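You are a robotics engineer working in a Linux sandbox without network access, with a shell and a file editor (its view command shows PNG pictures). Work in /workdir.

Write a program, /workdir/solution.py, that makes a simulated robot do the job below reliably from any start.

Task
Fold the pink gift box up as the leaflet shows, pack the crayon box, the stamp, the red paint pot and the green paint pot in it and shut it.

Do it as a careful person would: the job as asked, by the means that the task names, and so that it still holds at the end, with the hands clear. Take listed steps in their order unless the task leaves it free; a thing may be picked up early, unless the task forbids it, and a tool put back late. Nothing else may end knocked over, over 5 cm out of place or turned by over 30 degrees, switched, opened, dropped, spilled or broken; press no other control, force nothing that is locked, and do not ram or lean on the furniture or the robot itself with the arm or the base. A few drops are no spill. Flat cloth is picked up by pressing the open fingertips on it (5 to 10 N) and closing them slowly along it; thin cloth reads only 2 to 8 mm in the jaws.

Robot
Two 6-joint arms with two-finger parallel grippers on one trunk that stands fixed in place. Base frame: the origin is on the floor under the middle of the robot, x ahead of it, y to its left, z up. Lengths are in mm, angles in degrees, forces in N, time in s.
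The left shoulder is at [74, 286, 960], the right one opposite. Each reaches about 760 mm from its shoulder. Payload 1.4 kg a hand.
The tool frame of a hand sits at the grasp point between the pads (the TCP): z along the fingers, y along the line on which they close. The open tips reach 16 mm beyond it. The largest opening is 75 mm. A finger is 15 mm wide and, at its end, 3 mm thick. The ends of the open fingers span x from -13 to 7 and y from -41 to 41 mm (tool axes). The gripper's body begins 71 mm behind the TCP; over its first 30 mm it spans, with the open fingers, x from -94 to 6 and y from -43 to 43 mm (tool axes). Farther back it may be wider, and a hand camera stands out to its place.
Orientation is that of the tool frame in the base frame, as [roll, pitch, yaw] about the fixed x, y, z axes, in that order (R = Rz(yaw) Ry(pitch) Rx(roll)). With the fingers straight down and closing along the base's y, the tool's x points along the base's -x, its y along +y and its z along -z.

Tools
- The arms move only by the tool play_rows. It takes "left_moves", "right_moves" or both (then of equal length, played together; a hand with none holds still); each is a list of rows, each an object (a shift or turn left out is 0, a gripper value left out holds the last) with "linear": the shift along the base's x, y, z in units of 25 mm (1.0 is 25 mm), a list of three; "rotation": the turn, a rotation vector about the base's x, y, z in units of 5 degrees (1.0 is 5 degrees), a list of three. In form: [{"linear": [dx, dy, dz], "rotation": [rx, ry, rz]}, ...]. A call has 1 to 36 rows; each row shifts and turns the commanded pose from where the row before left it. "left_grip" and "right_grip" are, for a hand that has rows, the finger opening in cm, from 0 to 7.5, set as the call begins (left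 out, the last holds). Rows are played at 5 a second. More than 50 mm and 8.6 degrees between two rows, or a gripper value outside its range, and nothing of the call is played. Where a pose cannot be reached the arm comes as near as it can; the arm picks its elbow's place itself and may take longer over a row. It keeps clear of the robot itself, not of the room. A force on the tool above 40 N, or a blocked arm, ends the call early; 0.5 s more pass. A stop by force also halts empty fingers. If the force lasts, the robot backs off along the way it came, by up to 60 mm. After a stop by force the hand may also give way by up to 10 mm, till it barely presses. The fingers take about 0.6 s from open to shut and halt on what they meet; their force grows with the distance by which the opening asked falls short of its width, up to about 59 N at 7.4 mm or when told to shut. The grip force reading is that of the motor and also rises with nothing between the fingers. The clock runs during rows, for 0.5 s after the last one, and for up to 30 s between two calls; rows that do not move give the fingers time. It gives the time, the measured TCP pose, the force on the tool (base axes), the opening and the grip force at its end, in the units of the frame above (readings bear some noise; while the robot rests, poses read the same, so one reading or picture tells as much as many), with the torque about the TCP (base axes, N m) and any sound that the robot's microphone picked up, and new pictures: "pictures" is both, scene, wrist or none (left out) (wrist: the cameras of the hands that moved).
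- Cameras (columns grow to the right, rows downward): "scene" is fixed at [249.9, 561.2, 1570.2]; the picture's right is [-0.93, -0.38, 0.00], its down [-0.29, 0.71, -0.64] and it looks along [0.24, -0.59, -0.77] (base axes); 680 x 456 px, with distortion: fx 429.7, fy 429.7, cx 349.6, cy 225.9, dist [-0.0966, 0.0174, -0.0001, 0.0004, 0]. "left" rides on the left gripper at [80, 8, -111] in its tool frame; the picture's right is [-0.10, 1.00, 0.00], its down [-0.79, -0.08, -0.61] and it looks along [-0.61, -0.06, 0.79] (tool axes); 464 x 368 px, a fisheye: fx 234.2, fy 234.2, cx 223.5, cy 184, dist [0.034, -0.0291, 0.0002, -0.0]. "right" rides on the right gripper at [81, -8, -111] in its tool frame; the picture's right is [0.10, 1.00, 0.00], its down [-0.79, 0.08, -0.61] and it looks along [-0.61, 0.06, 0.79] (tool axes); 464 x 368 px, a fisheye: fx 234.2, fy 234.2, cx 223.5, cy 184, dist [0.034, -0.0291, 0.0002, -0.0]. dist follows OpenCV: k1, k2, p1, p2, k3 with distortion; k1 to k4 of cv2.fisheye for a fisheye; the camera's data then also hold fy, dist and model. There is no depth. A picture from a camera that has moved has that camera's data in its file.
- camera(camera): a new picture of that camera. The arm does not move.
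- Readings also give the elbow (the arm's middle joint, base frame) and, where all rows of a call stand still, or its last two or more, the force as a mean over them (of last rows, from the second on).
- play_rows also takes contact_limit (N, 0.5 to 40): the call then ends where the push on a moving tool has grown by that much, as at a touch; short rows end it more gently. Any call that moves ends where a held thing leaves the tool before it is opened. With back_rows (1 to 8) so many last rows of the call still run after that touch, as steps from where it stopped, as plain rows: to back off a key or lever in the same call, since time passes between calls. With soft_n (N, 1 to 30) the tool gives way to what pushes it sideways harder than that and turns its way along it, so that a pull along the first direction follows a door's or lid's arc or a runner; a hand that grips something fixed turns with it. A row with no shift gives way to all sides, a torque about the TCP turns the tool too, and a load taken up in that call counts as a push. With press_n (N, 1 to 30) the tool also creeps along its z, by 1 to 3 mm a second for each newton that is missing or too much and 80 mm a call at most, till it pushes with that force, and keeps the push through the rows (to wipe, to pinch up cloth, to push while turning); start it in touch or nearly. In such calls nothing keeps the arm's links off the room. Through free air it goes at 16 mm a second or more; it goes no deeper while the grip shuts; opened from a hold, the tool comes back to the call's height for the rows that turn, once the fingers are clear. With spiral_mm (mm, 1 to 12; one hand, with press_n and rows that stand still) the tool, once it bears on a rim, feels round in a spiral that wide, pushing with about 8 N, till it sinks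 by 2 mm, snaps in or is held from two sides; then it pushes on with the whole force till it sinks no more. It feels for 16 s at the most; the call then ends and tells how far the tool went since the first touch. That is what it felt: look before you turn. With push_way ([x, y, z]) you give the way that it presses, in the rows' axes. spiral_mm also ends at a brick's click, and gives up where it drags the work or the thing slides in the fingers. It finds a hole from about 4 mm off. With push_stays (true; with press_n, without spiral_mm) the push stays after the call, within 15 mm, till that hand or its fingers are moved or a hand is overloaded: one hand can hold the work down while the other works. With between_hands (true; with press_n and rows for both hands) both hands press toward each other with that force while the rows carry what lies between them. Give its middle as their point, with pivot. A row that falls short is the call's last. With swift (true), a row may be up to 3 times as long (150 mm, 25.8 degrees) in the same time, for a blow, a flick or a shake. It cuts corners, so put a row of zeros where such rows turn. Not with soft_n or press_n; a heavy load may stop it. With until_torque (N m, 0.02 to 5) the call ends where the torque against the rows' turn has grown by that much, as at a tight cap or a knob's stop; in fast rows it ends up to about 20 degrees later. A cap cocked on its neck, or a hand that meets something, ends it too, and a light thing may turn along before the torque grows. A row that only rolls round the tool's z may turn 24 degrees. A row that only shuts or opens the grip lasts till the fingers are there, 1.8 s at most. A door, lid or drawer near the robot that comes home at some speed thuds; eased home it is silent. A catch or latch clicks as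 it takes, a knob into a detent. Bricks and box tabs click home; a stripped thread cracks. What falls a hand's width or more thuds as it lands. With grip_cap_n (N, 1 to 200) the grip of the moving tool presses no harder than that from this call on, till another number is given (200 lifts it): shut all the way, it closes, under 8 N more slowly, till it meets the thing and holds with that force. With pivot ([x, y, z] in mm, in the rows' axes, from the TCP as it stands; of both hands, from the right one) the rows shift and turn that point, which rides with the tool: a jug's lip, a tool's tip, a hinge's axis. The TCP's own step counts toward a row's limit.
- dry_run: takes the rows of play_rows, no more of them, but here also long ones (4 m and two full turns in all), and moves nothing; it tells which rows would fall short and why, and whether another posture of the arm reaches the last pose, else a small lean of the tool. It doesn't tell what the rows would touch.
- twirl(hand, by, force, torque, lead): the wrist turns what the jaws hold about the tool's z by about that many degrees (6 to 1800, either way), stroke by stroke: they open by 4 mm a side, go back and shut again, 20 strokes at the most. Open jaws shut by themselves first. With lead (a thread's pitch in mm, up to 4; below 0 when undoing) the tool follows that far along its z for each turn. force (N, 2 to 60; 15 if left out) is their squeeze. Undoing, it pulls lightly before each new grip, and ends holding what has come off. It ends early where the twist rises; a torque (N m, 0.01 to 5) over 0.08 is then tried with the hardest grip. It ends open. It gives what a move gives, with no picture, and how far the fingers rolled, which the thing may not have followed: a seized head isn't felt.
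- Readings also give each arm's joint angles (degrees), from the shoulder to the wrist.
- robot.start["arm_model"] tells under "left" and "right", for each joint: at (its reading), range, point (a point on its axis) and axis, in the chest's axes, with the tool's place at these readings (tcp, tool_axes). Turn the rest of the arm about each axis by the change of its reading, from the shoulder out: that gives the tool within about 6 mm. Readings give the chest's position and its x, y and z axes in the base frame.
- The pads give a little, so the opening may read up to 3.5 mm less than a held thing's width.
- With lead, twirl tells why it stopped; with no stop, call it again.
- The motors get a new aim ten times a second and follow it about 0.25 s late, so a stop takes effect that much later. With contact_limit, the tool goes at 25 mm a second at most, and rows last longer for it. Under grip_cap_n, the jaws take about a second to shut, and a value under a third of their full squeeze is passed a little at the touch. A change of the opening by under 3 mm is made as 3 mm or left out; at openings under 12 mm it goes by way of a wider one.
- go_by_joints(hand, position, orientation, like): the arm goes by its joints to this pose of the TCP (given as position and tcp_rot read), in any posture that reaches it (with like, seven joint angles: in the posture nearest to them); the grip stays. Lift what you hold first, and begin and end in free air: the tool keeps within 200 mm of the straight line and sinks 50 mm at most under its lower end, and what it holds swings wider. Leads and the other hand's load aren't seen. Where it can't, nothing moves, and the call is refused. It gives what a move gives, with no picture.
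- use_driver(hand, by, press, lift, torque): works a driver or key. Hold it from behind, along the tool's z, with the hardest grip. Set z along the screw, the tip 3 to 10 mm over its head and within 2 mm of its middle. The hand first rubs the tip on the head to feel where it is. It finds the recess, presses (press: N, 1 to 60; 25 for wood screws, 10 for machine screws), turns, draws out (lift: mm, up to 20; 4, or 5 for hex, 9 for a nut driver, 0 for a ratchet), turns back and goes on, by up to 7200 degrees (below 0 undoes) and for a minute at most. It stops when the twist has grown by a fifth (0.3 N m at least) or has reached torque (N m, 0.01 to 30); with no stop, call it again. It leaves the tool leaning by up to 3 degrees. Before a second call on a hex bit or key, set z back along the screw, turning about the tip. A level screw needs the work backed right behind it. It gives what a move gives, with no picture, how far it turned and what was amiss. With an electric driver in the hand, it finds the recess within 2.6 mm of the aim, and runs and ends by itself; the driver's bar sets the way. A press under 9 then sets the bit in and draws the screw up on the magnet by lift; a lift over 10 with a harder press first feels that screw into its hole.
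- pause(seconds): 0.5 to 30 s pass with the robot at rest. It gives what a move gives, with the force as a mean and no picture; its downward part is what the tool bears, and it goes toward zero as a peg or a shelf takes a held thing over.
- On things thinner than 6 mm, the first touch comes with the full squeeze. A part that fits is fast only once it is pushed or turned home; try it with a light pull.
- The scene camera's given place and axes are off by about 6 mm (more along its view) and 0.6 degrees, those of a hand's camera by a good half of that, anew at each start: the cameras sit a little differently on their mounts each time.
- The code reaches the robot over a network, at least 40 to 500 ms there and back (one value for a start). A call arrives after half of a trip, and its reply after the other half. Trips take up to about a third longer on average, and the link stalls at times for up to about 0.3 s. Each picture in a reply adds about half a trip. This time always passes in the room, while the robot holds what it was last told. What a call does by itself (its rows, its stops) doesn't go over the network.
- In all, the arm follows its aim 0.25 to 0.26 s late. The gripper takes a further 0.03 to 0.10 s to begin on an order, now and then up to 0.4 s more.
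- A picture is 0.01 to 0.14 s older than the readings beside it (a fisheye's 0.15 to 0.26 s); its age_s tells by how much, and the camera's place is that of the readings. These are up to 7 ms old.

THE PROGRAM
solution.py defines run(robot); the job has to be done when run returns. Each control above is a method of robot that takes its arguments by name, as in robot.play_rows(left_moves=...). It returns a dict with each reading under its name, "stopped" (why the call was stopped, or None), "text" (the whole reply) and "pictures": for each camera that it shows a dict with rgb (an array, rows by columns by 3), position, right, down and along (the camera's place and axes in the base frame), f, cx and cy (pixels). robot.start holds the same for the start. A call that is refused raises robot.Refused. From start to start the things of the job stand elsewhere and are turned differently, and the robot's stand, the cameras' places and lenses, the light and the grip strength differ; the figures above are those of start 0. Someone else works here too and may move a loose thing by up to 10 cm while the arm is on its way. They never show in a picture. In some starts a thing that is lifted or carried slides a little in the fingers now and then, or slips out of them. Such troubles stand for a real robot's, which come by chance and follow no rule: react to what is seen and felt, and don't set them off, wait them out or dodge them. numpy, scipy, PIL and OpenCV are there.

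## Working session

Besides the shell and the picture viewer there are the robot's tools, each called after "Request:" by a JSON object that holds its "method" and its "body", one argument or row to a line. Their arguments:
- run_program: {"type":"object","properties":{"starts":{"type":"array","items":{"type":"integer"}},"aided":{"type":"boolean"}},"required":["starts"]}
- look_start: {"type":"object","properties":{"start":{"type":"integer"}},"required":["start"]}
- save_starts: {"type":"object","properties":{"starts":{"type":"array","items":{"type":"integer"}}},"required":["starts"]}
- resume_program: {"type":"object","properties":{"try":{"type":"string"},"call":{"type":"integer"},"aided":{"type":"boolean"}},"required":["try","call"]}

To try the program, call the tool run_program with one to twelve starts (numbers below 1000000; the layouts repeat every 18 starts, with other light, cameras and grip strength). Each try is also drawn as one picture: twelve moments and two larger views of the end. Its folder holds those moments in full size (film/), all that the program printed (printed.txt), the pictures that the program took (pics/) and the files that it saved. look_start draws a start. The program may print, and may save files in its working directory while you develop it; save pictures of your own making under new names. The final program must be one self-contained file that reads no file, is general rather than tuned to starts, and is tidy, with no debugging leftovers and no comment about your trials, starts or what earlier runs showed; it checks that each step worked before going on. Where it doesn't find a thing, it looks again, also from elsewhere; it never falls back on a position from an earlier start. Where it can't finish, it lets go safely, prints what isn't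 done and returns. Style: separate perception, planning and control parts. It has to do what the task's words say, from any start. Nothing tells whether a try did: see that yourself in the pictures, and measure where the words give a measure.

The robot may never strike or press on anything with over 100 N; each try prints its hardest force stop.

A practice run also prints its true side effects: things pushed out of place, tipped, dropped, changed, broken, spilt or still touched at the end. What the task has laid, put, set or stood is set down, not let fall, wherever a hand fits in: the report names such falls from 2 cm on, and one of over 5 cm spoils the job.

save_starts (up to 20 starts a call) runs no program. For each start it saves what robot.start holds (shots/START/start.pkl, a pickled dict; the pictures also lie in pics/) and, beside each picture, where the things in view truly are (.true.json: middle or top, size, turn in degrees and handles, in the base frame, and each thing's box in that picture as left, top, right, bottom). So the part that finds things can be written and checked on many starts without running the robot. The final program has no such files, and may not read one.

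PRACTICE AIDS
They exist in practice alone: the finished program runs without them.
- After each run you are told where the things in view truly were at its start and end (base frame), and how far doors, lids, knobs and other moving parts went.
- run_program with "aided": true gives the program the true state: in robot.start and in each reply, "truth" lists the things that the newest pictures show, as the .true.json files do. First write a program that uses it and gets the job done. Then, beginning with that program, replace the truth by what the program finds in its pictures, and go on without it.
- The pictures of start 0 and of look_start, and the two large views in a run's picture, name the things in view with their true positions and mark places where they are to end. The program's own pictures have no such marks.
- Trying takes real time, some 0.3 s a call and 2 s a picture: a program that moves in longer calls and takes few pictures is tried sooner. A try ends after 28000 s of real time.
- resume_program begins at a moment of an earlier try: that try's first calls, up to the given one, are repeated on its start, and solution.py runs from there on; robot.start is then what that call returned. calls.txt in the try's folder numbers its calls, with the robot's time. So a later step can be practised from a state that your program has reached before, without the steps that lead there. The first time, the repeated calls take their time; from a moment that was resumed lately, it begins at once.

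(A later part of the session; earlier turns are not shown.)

```bash
cd /workdir; cp -r src dev/src_076; wc -l src/*.py; sed -n '/== fold_front_wall/,$p' runs/076_start47/log.txt | cut -c1-220 | head -150
```

```text
  269 src/0_head.py
  408 src/1_see.py
  451 src/2_plan.py
  189 src/3_act.py
  469 src/4_job.py
 1786 total
== fold_front_wall call 273 t 422.4
 see56 t429 l ok 0.91 [-2.   2.2 -0.2] 
   f r [-0. 61. 80.] lag [ 0.  9. -5.] F [-5.2 -1.5] gap 45 gf 0
   f r [-0. 53. 75.] lag [ 0.  4. -4.] F [-4.4 -4.7] gap 45 gf 0
   f r [-1. 49. 68.] lag [ 1.  1. -2.] F [-2.8 -6.6] gap 46 gf 0
   f r [-2. 46. 55.] lag [ 2. -2.  3.] F [-1.3 -8.4] gap 38 gf 2
 TRUE57  [ 368.  138. -180.] z 741.0 front=90 top=62 inner=15 s-=84 s+=92 fe-=98 fe+=90
   f r [-1. 45. 47.] lag [ 1. -4.  2.] F [ 0.5 -8.6] gap 38 gf 1
   f r [-0. 48. 35.] lag [ 0. -6.  6.] F [ 0.1 -9.8] gap 38 gf 1
   f r [-0. 43. 25.] lag [0. 3. 4.] F [-0.4 -6.9] gap 33 gf 0
   f r [-1. 47. 24.] lag [ 1.  5. -1.] F [ 0.3 -4.3] gap 29 gf 1
 TRUE58  [ 367.  138. -180.] z 741.0 front=90 top=71 inner=70 s-=87 fe-=92
   f r [-1. 51. 23.] lag [ 1.  4. -2.] F [ 0.9 -4.2] gap 25 gf 1
   f r [-1. 49. 18.] lag [ 1.  3. -4.] F [ 0. -3.] gap 25 gf 1
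   f r [-1. 50. 14.] lag [ 1.  2. -3.] F [ 0.2 -3.8] gap 25 gf 1
   f r [-1. 50. 11.] lag [ 1.  2. -0.] F [ 0.3 -4.3] gap 25 gf 1
 TRUE59  [ 367.  138. -180.] z 741.0 top=74 inner=84 fe-=90
   f r [-1. 51.  6.] lag [1. 1. 5.] F [ 0.6 -4.3] gap 25 gf 1
   wall_seat r tip [ 2.  71.9  5.5] lean [0.6 0.2] F [-2.3 -4.  -1.8] gap 8.4 gf 52.9 t460
 TRUE60 wall_seat [ 367.  138. -180.] z 741.0 top=69 inner=111
   wall_release r tip [ 1.2 73.4 -0.4] lean [ 0.8 -0.4] F [ 1.6  0.7 21. ] gap 9.2 gf 12.5 t467
 TRUE61 wall_release [ 367.  138. -180.] z 741.0 
  squeezed True
 see62 t471 r ok 0.49 [-3.1  1.2  0.1] front 49/52 top 55/42 inner 58/65 fe+ 84/90 
 TRUE63 before park [ 367.  138. -180.] z 741.0 front=52 top=42 inner=65 fe-=81
 see64 t479 l ok 0.89 [-0.8  2.5 -0.1] top 55/42 inner 58/65 s- 88/82 
   f r [-4. 52. 44.] lag [  4.   3. -24.] F [-1. -6.] gap 28 gf 11
   f r [-3. 51. 44.] lag [  3.   4. -23.] F [ -2.1 -11.7] gap 28 gf 11
   f r [-4. 51. 43.] lag [  4.   4. -22.] F [ -2.9 -16.8] gap 28 gf 10
 TRUE65  [ 366.  138. -180.] z 741.0 front=82 top=28 inner=93 s-=92 fe-=105
   f r [-3. 50. 43.] lag [  3.   4. -22.] F [ -2.9 -16.8] gap 28 gf 10
   f r [-4. 50. 43.] lag [  4.   5. -22.] F [ -2.8 -16.8] gap 28 gf 10
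   f r [-4. 50. 42.] lag [  4.   5. -22.] F [ -2.7 -16.9] gap 28 gf 9
   f r [-3. 49. 42.] lag [  3.   6. -22.] F [ -2.6 -16.9] gap 28 gf 9
 TRUE66  [ 366.  138. -180.] z 741.0 front=85
 see67 t499 r NO 0.45 [ 0.2  2.5 -0.1] front 90/52 top 76/42 inner 103/65 s- 88/82 fe+ 84/90 ?[('front', 'top', 'inner')]
 see68 t502 r NO 0.64 [ 0.2  2.5 -0.1] front 90/52 top 76/42 inner 103/65 fe+ 84/90 ?[('front', 'top', 'inner')]
 see69 t508 r ok 0.60 [ 2.6 -9.9  0.2] front 90/52 top 76/42 inner 103/65 s+ 88/92 fe+ 85/90 ?[('front', 'top', 'inner')]
   >> 340 left hand out of reach, approached as far as the arm can: row 5 (row 5: the arm would meet the other arm; short by 3.0 mm and 0.0 degrees)
   >> 340 the left forearm leant on something, up to 5 N
  -- stand_clear call 340
   >> 342 left hand out of reach, approached as far as the arm can: row 1 (row 1: the arm would meet the other arm; short by 20.0 mm and 0.0 degrees)
 see70 t517 l ok 0.63 [-5.3  0.5 -0.7] front 90/52 top 76/42 inner 103/65 s+ 87/83 
   >> 347 left hand out of reach, approached as far as the arm can: row 3 (row 3: the arm would meet the other arm; short by 34.0 mm and 1.0 degrees)
 see71 t521 r ok 0.92 [1.  7.5 0. ] front 46/52 top 47/42 inner 41/65 
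 TRUE72 before park [ 366.  138. -180.] z 742.0 front=52 top=42 inner=65 s+=83 fe+=82
 see73 t529 l ok 0.92 [-0.3  1.8  0.2] top 51/42 inner 49/65 
   f r [-0. 48. 41.] lag [  0.   0. -15.] F [-1.  -6.4] gap 32 gf 3
   >> 362 stopped in row 1 (right hand): the held thing left the tool; the commanded pose is now the measured one
   f r [-1. 44.  5.] lag [ 1.  5. 20.] F [ -2.1 -10.2] gap 31 gf 1
   >> 365 stopped in row 2 (right hand): the held thing left the tool; the commanded pose is now the measured one
   f r [-3. 48.  6.] lag [3. 4. 8.] F [ 0. -3.] gap 25 gf 2
   f r [-3. 48.  7.] lag [3. 4. 4.] F [ 0.8 -0.9] gap 25 gf 2
 TRUE74  [ 366.  138. -181.] z 741.0 front=88 top=57 inner=101 s-=89 s+=92 fe-=89 fe+=90
   f r [-4. 49.  8.] lag [4. 3. 3.] F [1.5 0.4] gap 25 gf 2
   f r [-3. 49.  7.] lag [3. 3. 4.] F [1.9 1.3] gap 25 gf 1
   wall_seat r tip [ 0.2 69.9  6.5] lean [1.2 0.3] F [-3.2 -4.8 -0.6] gap 8.4 gf 53.1 t556
 TRUE75 wall_seat [ 366.  138. -181.] z 741.0 front=90 top=64 inner=116
   wall_release r tip [-0.2 70.8  2.1] lean [1.5 0. ] F [ 1.7 -0.3 23.6] gap 9.2 gf 12.8 t563
 TRUE76 wall_release [ 366.  138. -181.] z 741.0 top=65 inner=115
  squeezed True
 see77 t568 r ok 0.50 [1.3 7.2 0.4] front 47/52 top 54/42 inner 56/68 fe+ 85/90 
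 TRUE78 before park [ 366.  138. -181.] z 741.0 front=52 top=42 inner=68 s-=82 fe-=81
 see79 t578 l ok 0.88 [-3.2  4.4  0.3] front 46/52 top 53/42 inner 52/68 s+ 87/83 
   f r [-0. 48. 44.] lag [  0.   3. -21.] F [-1. -6.] gap 29 gf 3
   f r [-0. 48. 44.] lag [  0.   3. -21.] F [ -2.1 -11.1] gap 29 gf 2
 TRUE80  [ 365.  139. -181.] z 741.0 front=88 top=40 inner=72 s-=92 s+=84 fe-=120
   f r [ 0. 48. 43.] lag [ -0.   4. -20.] F [ -3.1 -16.1] gap 29 gf 2
   f r [ 0. 47. 43.] lag [ -0.   4. -20.] F [ -3.2 -16.8] gap 29 gf 3
   f r [ 0. 47. 43.] lag [ -0.   4. -20.] F [ -3.1 -16.8] gap 29 gf 2
   f r [-0. 47. 43.] lag [  0.   4. -20.] F [ -3.  -16.8] gap 29 gf 3
 TRUE81  [ 365.  139. -181.] z 741.0 front=90 fe+=92
   f r [-0. 46. 42.] lag [  0.   5. -20.] F [ -3.  -16.8] gap 29 gf 2
 see82 t597 r NO 0.29 [-2.2  3.4  0.3] front 90/52 top 76/42 inner 103/68 s+ 89/84 ?[('front', 'top', 'inner')]
 see83 t600 r NO 0.65 [-2.2  3.4  0.3] front 90/52 top 76/42 inner 103/68 s+ 89/84 ?[('front', 'top', 'inner')]
 see84 t606 r ok 0.70 [ -1.8 -13.1   0.2] front 90/52 top 76/42 inner 103/68 ?[('front', 'top', 'inner')]
   >> 416 left hand out of reach, approached as far as the arm can: row 6 (row 6: the arm would meet the other arm; short by 31.0 mm and 0.0 degrees)
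   >> 416 the left forearm leant on something, up to 5 N
  -- stand_clear call 416
   >> 417 the left forearm leant on something, up to 4 N
   >> 418 left hand out of reach, approached as far as the arm can: row 1 (row 1: the arm would meet the other arm; short by 21.0 mm and 0.0 degrees)
 see85 t615 l ok 0.61 [-3.3  0.2  0. ] front 90/52 top 76/42 inner 103/68 
   >> 423 left hand out of reach, approached as far as the arm can: row 2 (row 2: the arm would meet the other arm; short by 12.0 mm and 0.0 degrees)
   >> 423 the left forearm leant on something, up to 6 N
 see86 t619 r ok 0.87 [-1.9 -2.3  0.2] front 52/52 top 57/42 inner 40/68 ?[('front', 'top', 'inner')]
 see87 t625 r ok 0.82 [-1.9 -2.4  0.2] front 52/52 top 57/42 inner 40/68 ?[('front', 'top', 'inner')]
 see88 t632 r ok 0.80 [-2.5 -3.1  0.4] front 52/52 top 57/42 inner 40/68 ?[('front', 'top', 'inner')]
 TRUE89 before park [ 364.  138. -181.] z 742.0 front=52 top=42 inner=68 fe-=81 fe+=82
 see90 t640 l ok 0.91 [-0.6 -1.7  0.2] top 57/42 inner 40/68 
   f r [-0. 45. 38.] lag [  0.   3. -12.] F [-1.  -6.4] gap 32 gf 2
   f r [-0. 44. 36.] lag [  0.   5. -10.] F [-1.5 -9.3] gap 31 gf 0
   f r [-1. 47.  3.] lag [ 1.  1. 22.] F [ -1.6 -11.4] gap 31 gf 1
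 TRUE91  [ 364.  138. -181.] z 741.0 front=88 top=60 inner=100 s-=90 s+=92 fe-=90 fe+=90
   f r [-1. 46.  6.] lag [1. 6. 8.] F [ 0. -3.] gap 24 gf 1
   f r [-2. 48.  6.] lag [2. 4. 5.] F [ 1.2 -0.7] gap 24 gf 2
   f r [-2. 48.  6.] lag [2. 4. 5.] F [2.  0.9] gap 24 gf 1
   f r [-1. 50.  7.] lag [1. 2. 4.] F [2.7 2.4] gap 24 gf 1
 TRUE92  [ 364.  138. -181.] z 741.0 top=59 inner=103
   wall_seat r tip [ 2.2 67.2  6. ] lean [0.6 0.5] F [-2.8 -3.7  0.8] gap 8.4 gf 53.7 t662
 TRUE93 wall_seat [ 364.  138. -181.] z 741.0 front=90 top=64 inner=116 s-=89
   wall_release r tip [ 2.1 68.1  0.5] lean [1.2 0.2] F [ 0.4 -0.2 23.4] gap 9.2 gf 12.9 t669
 TRUE94 wall_release [ 364.  138. -181.] z 741.0 top=66 inner=114 s-=88
  squeezed True
 see95 t674 r ok 0.61 [-0.3  4.4  0.3] front 48/52 top 54/42 inner 56/69 fe+ 83/90 
 TRUE96 before park [ 364.  138. -181.] z 741.0 front=52 top=42 inner=69 s-=82 fe-=82
 see97 t682 l ok 0.88 [-3.3  3.2  0.2] front 46/52 top 52/42 inner 53/69 s+ 87/83 
   f r [-1. 51. 41.] lag [  1.   1. -18.] F [-1. -6.] gap 30 gf 9
   f r [-1. 50. 40.] lag [  1.   1. -18.] F [ -2.2 -10.5] gap 30 gf 9
   f r [-0. 50. 40.] lag [  0.   2. -17.] F [ -3.2 -14.8] gap 30 gf 8
   >> 478 stopped in row 1 (right hand): the held thing left the tool; the commanded pose is now the measured one
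   f r [-0. 48.  2.] lag [ 0.  3. 21.] F [ -3.6 -16.7] gap 29 gf 0
 TRUE98  [ 362.  136. -182.] z 741.0 front=88 top=57 inner=96 s-=87 s+=91 fe-=89
   >> 484 stopped in row 4 (right hand): the held thing left the tool; the commanded pose is now the measured one
   f r [-1. 56.  4.] lag [ 1. -4. 10.] F [ 0. -3.] gap 25 gf 1
   f r [-1. 55.  4.] lag [ 1. -3.  7.] F [-0.  -0.7] gap 25 gf 2
   f r [-0. 55.  5.] lag [ 0. -3.  6.] F [-0.1  0.9] gap 25 gf 2
   f r [-0. 55.  5.] lag [ 0. -3.  6.] F [-0.2  2.3] gap 25 gf 3
 TRUE99  [ 364.  132. -183.] z 741.0 top=58 inner=100 s+=90
   wall_seat r tip [ 2.  76.   5.2] lean [ 0.7 -0.8] F [-6.5 -5.3 -1.6] gap 8.4 gf 52.5 t713
 TRUE100 wall_seat [ 364.  132. -183.] z 741.0 front=90 top=63 inner=117 s-=88
   wall_release r tip [ 2.4 77.6  1. ] lean [ 0.5 -1.8] F [ 0.8  2.3 23. ] gap 9.2 gf 13.0 t720
 TRUE101 wall_release [ 364.  132. -182.] z 741.0 top=64 inner=115
   >> 501 stopped in row 4 (left hand): the force on the tool passed its limit at 40 N (the readings are from after the stop); the commanded pose is now the measured one
  squeezed True
 see102 t728 r ok 0.57 [-2.1  5.4  0.4] front 47/52 top 55/42 inner 56/69 
 TRUE103 before park [ 366.  134. -182.] z 741.0 front=52 top=42 inner=69 s-=82 s+=88 fe-=82 fe+=86
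 see104 t737 l ok 0.89 [-4.4  2.5 -0.1] front 45/52 top 54/42 inner 52/69 s+ 88/83 
   f r [-0. 49. 42.] lag [  0.   3. -19.] F [-1. -6.] gap 30 gf 9
   f r [-0. 48. 42.] lag [  0.   3. -20.] F [ -2.  -10.7] gap 30 gf 9
   f r [ 0. 48. 41.] lag [ -0.   3. -18.] F [ -3.  -15.5] gap 30 gf 8
   f r [ 0. 48. 41.] lag [ -0.   3. -18.] F [ -3.2 -16.8] gap 30 gf 9
 TRUE105  [ 365.  134. -182.] z 741.0 front=86 top=30 inner=85 s-=92 s+=85 fe-=114 fe+=89
   f r [ 0. 47. 41.] lag [ -0.   4. -18.] F [ -3.1 -16.8] gap 30 gf 9
   f r [ 0. 47. 40.] lag [ -0.   4. -18.] F [ -3.  -16.8] gap 30 gf 9
   f r [ 0. 47. 40.] lag [ -0.   4. -18.] F [ -3.  -16.8] gap 30 gf 9
 see106 t756 r ok 0.55 [-4.   5.4  0.4] front 48/52 top 53/40 inner 56/69 
 TRUE107 before park [ 365.  134. -182.] z 741.0 front=52 top=40 inner=69 s-=82 fe-=81 fe+=84
 see108 t765 l ok 0.89 [-4.7  3.1 -0.1] front 46/52 top 52/40 inner 53/69 s+ 88/83 
   >> 541 stopped in row 2 (right hand): the held thing left the tool; the commanded pose is now the measured one
   f r [-3. 47. 11.] lag [ 3.  4. 12.] F [-1. -6.] gap 29 gf 1
 TRUE109  [ 363.  137. -183.] z 741.0 front=88 top=58 inner=98 s-=87 s+=87 fe-=89 fe+=89
   f r [-3. 47.  9.] lag [3. 5. 5.] F [ 0. -3.] gap 24 gf 1
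   f r [-2. 48.  7.] lag [2. 4. 4.] F [ 0.8 -1.5] gap 23 gf 0
   f r [-2. 49.  6.] lag [2. 3. 5.] F [ 1.4 -0.3] gap 24 gf 1
   f r [-2. 49.  7.] lag [2. 3. 4.] F [2. 1.] gap 24 gf 1
 TRUE110  [ 363.  137. -183.] z 741.0 inner=102
   >> 552 stopped in row 2 (right hand): the held thing left the tool; the commanded pose is now the measured one
   wall_seat r tip [ 0.3 69.7  5. ] lean [1.1 0.5] F [-2.7 -3.4  0.5] gap 8.4 gf 53.5 t792
 TRUE111 wall_seat [ 363.  137. -183.] z 741.0 front=90 top=63 inner=117 s-=88 s+=88
   wall_release r tip [-0.2 70.6  1.4] lean [1.4 0. ] F [ 1.7  1.3 22.9] gap 9.2 gf 12.5 t798
```

```bash
cd /workdir; cat src/4_job.py
```

```text
# ======================================================================================
# The job: each step is played, looked at and repeated where it fell short
# ======================================================================================

class Job:
    def __init__(self, robot):
        self.estimate = Estimate()
        self.arms = Arms(robot, self.estimate)
        self.press = 27.5
        self.places = {}
        self.seen = {}

    # ---- Looking

    def angles(self):
        return {name: self.estimate.angle(name) for name in PANELS}

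    def glance(self, hand, touching=False):
        if not touching:
            self.arms.settle(hand)
        return self.estimate.absorb(self.arms.picture(hand), hand, self.arms.joints(hand), self.arms.gap(hand))

    def view_from(self, hand, station):
        self.arms.attempt(hand, [Stroke([station], 75, rest=1)])
        return self.glance(hand)

    def look(self, hand, target=(0, 0), height=120):
        """Updates the estimate from where the hand is and, if that does not show enough, from elsewhere."""
        if self.glance(hand) and not self.estimate.unsure:
            return
        for attempt, station in enumerate(viewpoints(vec(*target), hand, self.estimate.box, height)[:4]):
            if self.view_from(hand, station) and (not self.estimate.unsure or attempt > 0):
                self.estimate.unsure.clear()
                return
        raise Trouble('the box was not found')

    def approach(self, hand, plan):
        """Goes to where a plan begins, looks from there, and gives the plan as it then stands."""
        first = plan()[0]
        self.arms.play(hand, [first._replace(stations=first.stations[:1], rest=1)])
        self.estimate.box_moved(3)
        self.glance(hand)
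        return plan()

    def learn_arm(self, hand, target):
        """Views of the box in several postures tell the arm's errors. Gives how many of them showed it."""
        box, shown = self.estimate.box, 0
        to_shoulder = rot_z(-box[2]) @ (shoulder(hand) - placed(Station(vec(*target, 0), np.eye(3)), box)[0])
        heading = np.degrees(np.arctan2(to_shoulder[1], to_shoulder[0]))
        for roll, lean, height in ((80, 0, 130), (0, -20, 100), (-80, 20, 90), (0, 0, 80)):
            camera = cos_sin(heading + roll)
            station = Station(vec(*(target - 30 * camera), height), attitude(camera, cos_sin(heading + 90), lean))
            if joint_margin(placed(station, box), hand) > 9:
                shown += self.view_from(hand, station)
        return shown

    def find_box(self):
        self.arms.play('right', overhead(300, -330, 190), BASE_FRAME)
        for aside in (None, (300, 480, 200), (320, -20, 200)):
            if aside:
                self.arms.play('left', overhead(*aside), BASE_FRAME)
            scene = self.arms.picture('scene')
            self.places = box_places(table_edge(scene))
            self.estimate.box_moved(15 if aside else 0, search_box(scene, vec(430, 210, 0), np.zeros(len(PANELS)), 200, 48)[1])
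            self.glance('left')
            if self.learn_arm('left', vec(-30, -40)) >= 2:
                return
        raise Trouble('the box was not found')

    # ---- Holding and sliding the box

    def park(self, hand):
        self.arms.play(hand, overhead(0, -170, 130, 0) if hand == 'left' else overhead(40, 330, 150, 0))

    def hold(self, hand, plan):
        self.arms.hold(hand, self.approach(hand, lambda: plan[0]), plan[1])

    def clear_of_trunk(self):
        """Drags a blank that lies too near for the hand to get at its near side."""
        for _ in range(3):
            box = self.estimate.box
            if box[0] > 385:
                return
            shift = vec(410 - box[0], 0, 0)
            self.arms.attempt('left', drag(box, shift), BASE_FRAME, 75)
            self.estimate.box_moved(15, box + shift)
            self.look('left')

    def slide_box(self, hand, grips, goals):
        """Takes the box by a raised wall, with the handiest of these grips, and slides it through these places."""
        for _ in range(3):
            grip = max(grips, key=lambda grip: least_margin([Stroke(slide_path(grip, self.estimate.box, goals))],
                                                            hand, BASE_FRAME))
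            def above():
                return within_reach(grip._replace(point=grip.point + 70 * UP), hand, self.estimate.box)

            self.arms.play(hand, self.approach(hand, lambda: [Stroke([above()], 36), Stroke([grip], pace=25),
                                                              Stroke([], 0, cap=22)]))
            with suppress(Halted):
                self.arms.play(hand, [Stroke(slide_path(grip, self.estimate.box, goals), pace=40, cap=22, rest=1)],
                               BASE_FRAME)
            self.estimate.box_moved(8, gripped_box(grip, self.arms.station(hand, BASE_FRAME), goals[-1]))
            self.arms.play(hand, [Stroke([], 36), Stroke([above()], pace=40, rest=1)])
            self.look(hand)
            if (abs(self.estimate.box - goals[-1]) < [25, 25, 10]).all():
                return
            goals = [goal for goal in goals[:-1] if goal[2] < self.estimate.box[2]] + goals[-1:]
        raise Trouble('the box could not be slid')

    def slide_by_side(self, name, goals):
        self.slide_box('left', [wall_grip(name, self.estimate.angle(name), side, 17) for side in (-1, 1)], goals)

    # ---- Folding

    def pinch(self, name, end):
        """One round of pinching a panel up. Tells whether it was overfolded, and None if the hand was halted."""
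        def plan():
            return max((pinch_round(name, self.estimate.angle(name), end, side, self.press) for side in (-1, 1)),
                       key=lambda choice: least_margin(choice[0][:1], 'left', self.estimate.box))

        if self.estimate.angle(name) < 6:
            self.approach('left', lambda: plan()[0])
        angle, (strokes, overfolds) = self.estimate.angle(name), plan()
        if not self.arms.attempt('left', strokes, gap=75):
            self.press, overfolds = max(self.press - 1.5, 23), False
        self.estimate.box_moved(3)
        self.estimate.panel_moved(name, 0.69 * end - 30 if overfolds else angle + 14, angle - 8, 105)
        for ear in (other for other in PANELS if HINGES[other][0] == name and 'ear' in other and overfolds):
            self.estimate.panel_moved(ear, self.estimate.angle(ear), spread=3)
        self.look('left', HINGES[name][1])
        return overfolds

    def crease(self, name, wanted, end, ease=4):
        """Folds a panel over, in rounds, till it springs back to no less than the wanted angle."""
        for _ in range(14):
            if self.estimate.angle(name) >= wanted:
                return
            if self.pinch(name, end):
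                wanted -= ease
        raise Trouble(f'the {name} does not stay up')

    def fold_near_side(self):
        self.clear_of_trunk()
        self.crease('side-', 84, 163, 2)

    def fold_near_wing(self):
        clear = vec(self.places['wing'][0][0], min(self.estimate.box[1] + 60, 380), 0)
        self.slide_by_side('side-', [clear] + self.places['wing'])
        self.crease('wing-', 86, 171, 1.5)

    def turn_box(self):
        self.slide_by_side('side-', self.places['turn'])

    def fold_other_side(self):
        self.crease('side+', 82, 163, 2)
        self.crease('wing+', 86, 171, 1.5)
        self.crease('flap', 50, 114)
        self.slide_by_side('side+', self.places['front'])

    def tuck_ear(self, hand, name, wanted):
        side = HINGES[name][0]
        for tries in range(3):
            if self.estimate.angle(name) > wanted - 3 * tries:
                return
            self.arms.attempt(hand, self.approach(
                hand, lambda: ear_fold(name, self.estimate.angle(side), self.estimate.angle(name))), gap=45)
            self.estimate.box_moved(3)
            self.estimate.panel_moved(side, self.estimate.angle(side), spread=2)
            self.estimate.panel_moved(name, min(wanted + 4, 90), -4, 104)
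            self.look(hand, (0, np.sign(HINGES[name][1][1]) * 140))
        if self.estimate.angle(name) < 69:
            raise Trouble(f'the {name} does not stay in')

    def lift_strip(self):
        for _ in range(4):
            if strip_edge(self.angles())[1] > 36:
                return
            self.arms.attempt('right', self.approach('right', lambda: strip_lift(self.angles())), gap=60)
            self.estimate.panel_moved('top', self.estimate.angle('top') + 3)
            self.estimate.panel_moved('front', 30, -2, 60)
            self.look('right', (0, 150))
        raise Trouble('the front strip could not be lifted')

    def fold_front_ears(self):
        self.park('left')
        self.learn_arm('right', vec(10, 150))
        self.park('right')
        self.pinch('top', 0)
        self.hold('left', hold_down((0, -30), attitude((1, 0), (0, -1), 25), 30))
        for mark in '-+':
            self.tuck_ear('right', 'front ear' + mark, 78)
        self.lift_strip()

    def roll_strip(self):
        """Raises the strip against a braced side wall and rolls it over the ears."""
        self.arms.let_go('left')
        self.hold('left', brace(30))
        self.estimate.panel_moved('side+', 89)
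        angles = self.angles()
        strokes, bend = (wall_raise(angles), 4) if angles['top'] + angles['inner'] < 30 else bent_wall_raise(angles)
        self.arms.play('right', strokes)
        if not self.arms.follow('right', wall_roll(bend)):
            raise Halted('the strip jams')

    def squeeze_wall(self):
        """Tells whether the jaws came down to the doubled wall's thickness."""
        for _ in range(3):
            self.arms.play('right', [Stroke([], 25)])
            self.arms.steer('right', [astride_wall(z) for z in (14, 11, 11, 11)], np.zeros(3), 14)
            self.arms.play('right', wall_squeeze())
            squeezed = self.arms.gap('right') < 12
            if squeezed:
                with suppress(Halted):
                    self.arms.play('right', wall_seat())
                break
        self.arms.attempt('right', wall_release(), gap=30)
        return squeezed

    def wall_stands(self, doubled):
        """Looks at the front wall, which has sprung back or, if it has been doubled, may stand."""
        inners = (62, 56, 66) if doubled else (40, 48, 56, 63, 32, 23, 14, 3)
        sprung = [(front, top, inner) for front in range(52, 32, -4) for top in (57, 50, 43, 36, 26, 8)
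                  for inner in inners]
        self.estimate.panels_moved(('front', 'top', 'inner'), [(90, 76, 103), (89, 84, 95)] * doubled + sprung)
        for name in ('side-', 'side+', 'front ear-', 'front ear+'):
            self.estimate.panel_moved(name, self.estimate.angle(name))
        self.estimate.box_moved(3)
        self.look('right', (0, 120))
        return self.estimate.angle('front') > 75

    def lock_wall(self):
        """Presses on the standing wall and tells whether both its tabs have clicked into the floor."""
        self.arms.let_go('left')
        self.park('left')
        for force in (22, 29):
            self.arms.attempt('right', self.approach('right', lambda: wall_press(force)), gap=70)
            if self.arms.clicks >= 2:
                for name in ('front', 'top', 'inner', 'side-', 'side+', 'front ear-', 'front ear+'):
                    self.estimate.panel_moved(name, 89.5, spread=1)
                return True
        return False

    def fold_front_wall(self):
        standing = doubled = False
        for _ in range(5):
            try:
                if standing:
                    self.arms.play('right', [Stroke([on_strip((56.5, z), 0, 30) for z in (90, 55, 25)], 30, 25)])
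                else:
                    self.roll_strip()
                doubled |= self.squeeze_wall()
            except Halted:
                self.arms.withdraw('right', 50)
            standing = self.wall_stands(doubled)
            if standing:
                if self.lock_wall():
                    return
                standing = self.wall_stands(doubled)
            self.park('right')
        raise Trouble('the front wall does not lock')

    def lid_slope(self):
        return self.estimate.angle('back') + self.estimate.angle('lid')

    def lift_lid(self):
        """Lifts the lid off the table, so that a finger gets under it."""
        for _ in range(3):
            if self.lid_slope() > 8:
                return
            self.arms.attempt('left', self.approach('left', lambda: lid_lift(self.angles())), gap=60)
            self.estimate.panel_moved('back', 11, -2, 40)
            self.look('left', (0, -200))
        raise Trouble('the lid could not be lifted')

    def raise_back_wall(self):
        """Folds the back ears in and the back wall up. It springs halfway back, which leaves the box open to pack."""
        self.slide_box('right', [Station(vec(0, 73, 20), attitude((1, 0)))], self.places['pack'])
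        for wanted in (85, 91, 94):
            self.hold('right', hold_down((0, 12), attitude((1, 0), (0, 1), 35), 22))
            for mark in '-+':
                self.tuck_ear('left', 'back ear' + mark, wanted)
            self.lift_lid()
            slope = max(self.lid_slope() - 0.2 * self.estimate.angle('lid'), 15)
            self.arms.attempt('left', lid_approach(slope, 0) + lid_push(slope, 126, 0) + lid_push(126, 60, 0, 0)
                              + [Stroke([on_lid(60, 0, clear=30)])])
            self.arms.let_go('right')
            self.estimate.box_moved(3)
            raised = [(back, lid) for back in (50, 46, 54, 42, 58) for lid in range(13, 46, 6)]
            self.estimate.panels_moved(('back', 'lid'), raised + [(4, lid) for lid in range(4, 60, 3)])
            self.look('right', (0, 30))
            if self.estimate.angle('back') > 30:
                return
        raise Trouble('the back wall jams under its ears')

    # ---- Packing

    def in_box(self, place):
        box = self.estimate.box
        return rot_z(-box[2])[:2, :2] @ (place[:2] - box[:2])

    def spot(self, name, near, reach):
        """Notes all things that the right hand's camera shows. Gives the foot and yaw of this one, or None."""
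        self.arms.settle('right')
        view = self.estimate.locate(self.arms.picture('right'), 'right', self.arms.joints('right'))
        found = {other: find_good(view, good, vec(*near[:2], BOARD), 330) for other, good in GOODS.items()}
        found[name] = find_good(view, GOODS[name], near, reach) or found[name]
        for other, rough in found.items():
            if rough:
                level = CARD if (abs(self.in_box(rough[0])) < [86, 76]).all() else BOARD
                self.seen[other] = find_good(view, GOODS[other], vec(*rough[0][:2], level), 20) or rough
        return found[name] and self.seen[name]

    def search(self, name):
        """Finds a thing, from one place after another."""
        box = self.estimate.box
        lookouts = [(400, -220), (box[0] + 20, box[1] - 50), (480, -330), (300, -330), (470, -120), (380, -480)]
        for x, y in lookouts:
            self.arms.attempt('right', overhead(x, y, 130), BASE_FRAME)
            found = self.spot(name, vec(x, y, BOARD), 330)
            if found:
                return found
        raise Trouble(f'the {name} was not found')

    def is_packed(self, name, place, yaw):
        good, turned = GOODS[name], yaw - self.estimate.box[2]
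        extent = abs(cos_sin(turned)) * good.length + abs(cos_sin(turned + 90)) * good.width if good.period else good.width
        return (abs(self.in_box(place) - [0, -5]) + extent / 2 < [79, 63]).all()

    def pack(self, name):
        good, deeper = GOODS[name], 0
        found = self.seen.get(name) or self.search(name)
        for _ in range(10):
            place, yaw = found
            if self.is_packed(name, place, yaw):
                return
            heading = best_heading(good, place, yaw, [seen[0] for other, seen in self.seen.items() if other != name])
            if heading is None:
                self.arms.attempt('right', draw_nearer(good, place, yaw), BASE_FRAME)
                found = self.spot(name, place, 90) or self.search(name)
                continue
            self.arms.play('right', pick_up(good, place, heading)[:1], BASE_FRAME)
            found = self.spot(name, place, 40)
            if found and np.linalg.norm(found[0] - place) < 25 and abs(wrap(found[1] - yaw, good.period or 1)) < 20:
                place, heading = found[0], heading + wrap(found[1] - yaw, good.period or 1)
                if self.carry(good, pick_up(good, place - UP * deeper, heading)):
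                    place = placed(Station(vec(*good.place, 0), np.eye(3), np.zeros(3)), self.estimate.box)[0] * [1, 1, 0]
                else:
                    deeper = 4
                found = self.spot(name, place + UP * CARD, 40)
            found = found or self.search(name)
        raise Trouble(f'the {name} could not be packed')

    def carry(self, good, picking):
        """Takes a thing and sets it in the box. False if it was missed or lost on the way."""
        laying, leaving = put_down(good)
        try:
            self.arms.play('right', picking[:3], BASE_FRAME)
            for strokes, frame in ((picking[3:], BASE_FRAME), (laying[:1], None), (laying[1:], None)):
                if abs(self.arms.gap('right') - good.width + 1) > 8:
                    raise Halted('nothing is held')
                self.arms.play('right', strokes, frame, carrying=True)
        except Halted:
            self.arms.withdraw('right', good.width + 16)
            return False
        self.arms.play('right', leaving)
        return True

    def pack_goods(self):
        """Packs one thing after another, and again those that a last look does not show in the box."""
        missing = list(GOODS)
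        for _ in range(3):
            for name in missing:
                self.pack(name)
            missing = [name for name in GOODS if not self.is_packed(name, *self.seen[name])]
            if not missing:
                return
        raise Trouble(f'the {missing[0]} does not stay in the box')

    # ---- Shutting

    def lower_lid(self):
        """The left hand pushes the lid nearly shut while the right one keeps the box from sliding."""
        slope = min(self.lid_slope() - 8, 130)
        self.arms.play('right', [Stroke([fence(110, 130), fence(95, 40)], 0, 35), Stroke([fence(79, 38)], pace=15)])
        self.arms.play('left', lid_approach(slope, LID_GAP) + lid_push(slope, TUCK_SLOPE - 3, LID_GAP))
        self.arms.steer('left', [astride_lid(y, TUCK_SLOPE, push, 2.3) for y, push in ((-22, 1), (-16, 2), (-16, 2))],
                        np.zeros(3), 3)
        self.arms.play('right', [Stroke([fence(102, 42), shoehorn(104)], pace=20, rest=1)])
        self.estimate.box_moved(4)
        self.estimate.panel_moved('back', 87, spread=2)
        self.estimate.panel_moved('lid', TUCK_SLOPE - 87, 58, 94)
        self.glance('right')

    def tuck_flap(self, depth):
        """The right hand bends the flap in to this Y, and the left one, which backs the box, lowers the lid."""
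        def left_y():
            return self.arms.station('left', self.estimate.box, astride_lid(0, 180, 0, 0).spot).point[1]

        y, left_extra, right_extra = left_y(), np.zeros(3), np.zeros(3)
        for reach, slope, push in flap_tuck(depth):
            left_extra = self.arms.steer('left', [astride_lid(y, slope, 1 + 0.5 * push, 2.3 + 0.6 * push)], left_extra)
            right_extra = self.arms.steer('right', [shoehorn(reach + left_y() - y, push)], right_extra)
        self.arms.play('right', [Stroke([shoehorn(depth + 6), shoehorn(100)], pace=12)])
        self.arms.play('left', lid_press(y))

    def lid_is_shut(self):
        """Looks at the lid, which has sprung back, stands ajar or lies shut."""
        sprung = [(back, lid, 62) for back in (54, 48, 60) for lid in (55, 50, 60, 45, 40, 32, 24, 14)]
        hooked = [(85, lid, 62) for lid in range(50, 82, 4)] + [(86, lid, 86) for lid in range(80, 99, 3)]
        self.estimate.panels_moved(('back', 'lid', 'flap'), sprung + hooked)
        self.estimate.box_moved(8)
        self.look('right', (0, 120), 150)
        return self.lid_slope() > 175

    def shut_lid(self):
        """Only the flap's spring holds the lid, so the flap is bent no farther than it takes to get it in."""
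        for depth in (65.5, 64, 62, 60):
            try:
                self.lower_lid()
                self.tuck_flap(depth)
            except Halted:
                self.arms.withdraw('left', LID_GAP)
                self.arms.withdraw('right', 0)
            self.park('left')
            self.arms.play('right', [Stroke([Station(vec(0, 130, 150), attitude((1, 0), (0, 1), 10))], 75, rest=1)])
            if self.lid_is_shut():
                return
        raise Trouble('the lid does not stay shut')

    # ---- The whole

    def stand_clear(self):
        for hand in HANDS:
            with suppress(Halted):
                self.arms.let_go(hand)
            self.arms.withdraw(hand, 75)

    def carry_out(self, step):
        """Does a step. If a hand is halted on the way, both stand clear, the box is looked for and it starts anew."""
        for _ in range(2):
            with suppress(Halted):
                return step()
            self.stand_clear()
            self.estimate.box_moved(20)
            self.look('left')
        return step()

    def steps(self):
        return [('finding the box', self.find_box), ('the near side wall', self.fold_near_side),
                ('the near lid wing', self.fold_near_wing), ('turning the box', self.turn_box),
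                ('the other side wall, lid wing and the flap', self.fold_other_side),
                ('the front ears', self.fold_front_ears), ('the front wall', self.fold_front_wall),
                ('the back wall', self.raise_back_wall), ('packing', self.pack_goods),
                ('shutting the lid', self.shut_lid)]


def run(robot):
    job = Job(robot)
    steps = job.steps()
    try:
        while steps:
            job.carry_out(steps[0][1])
            del steps[0]
        print('The box is folded, packed and shut.')
    except Trouble as trouble:
        print(f'Stopped because {trouble}. Not done: {"; ".join(name for name, _ in steps)}.')
    job.stand_clear()
```

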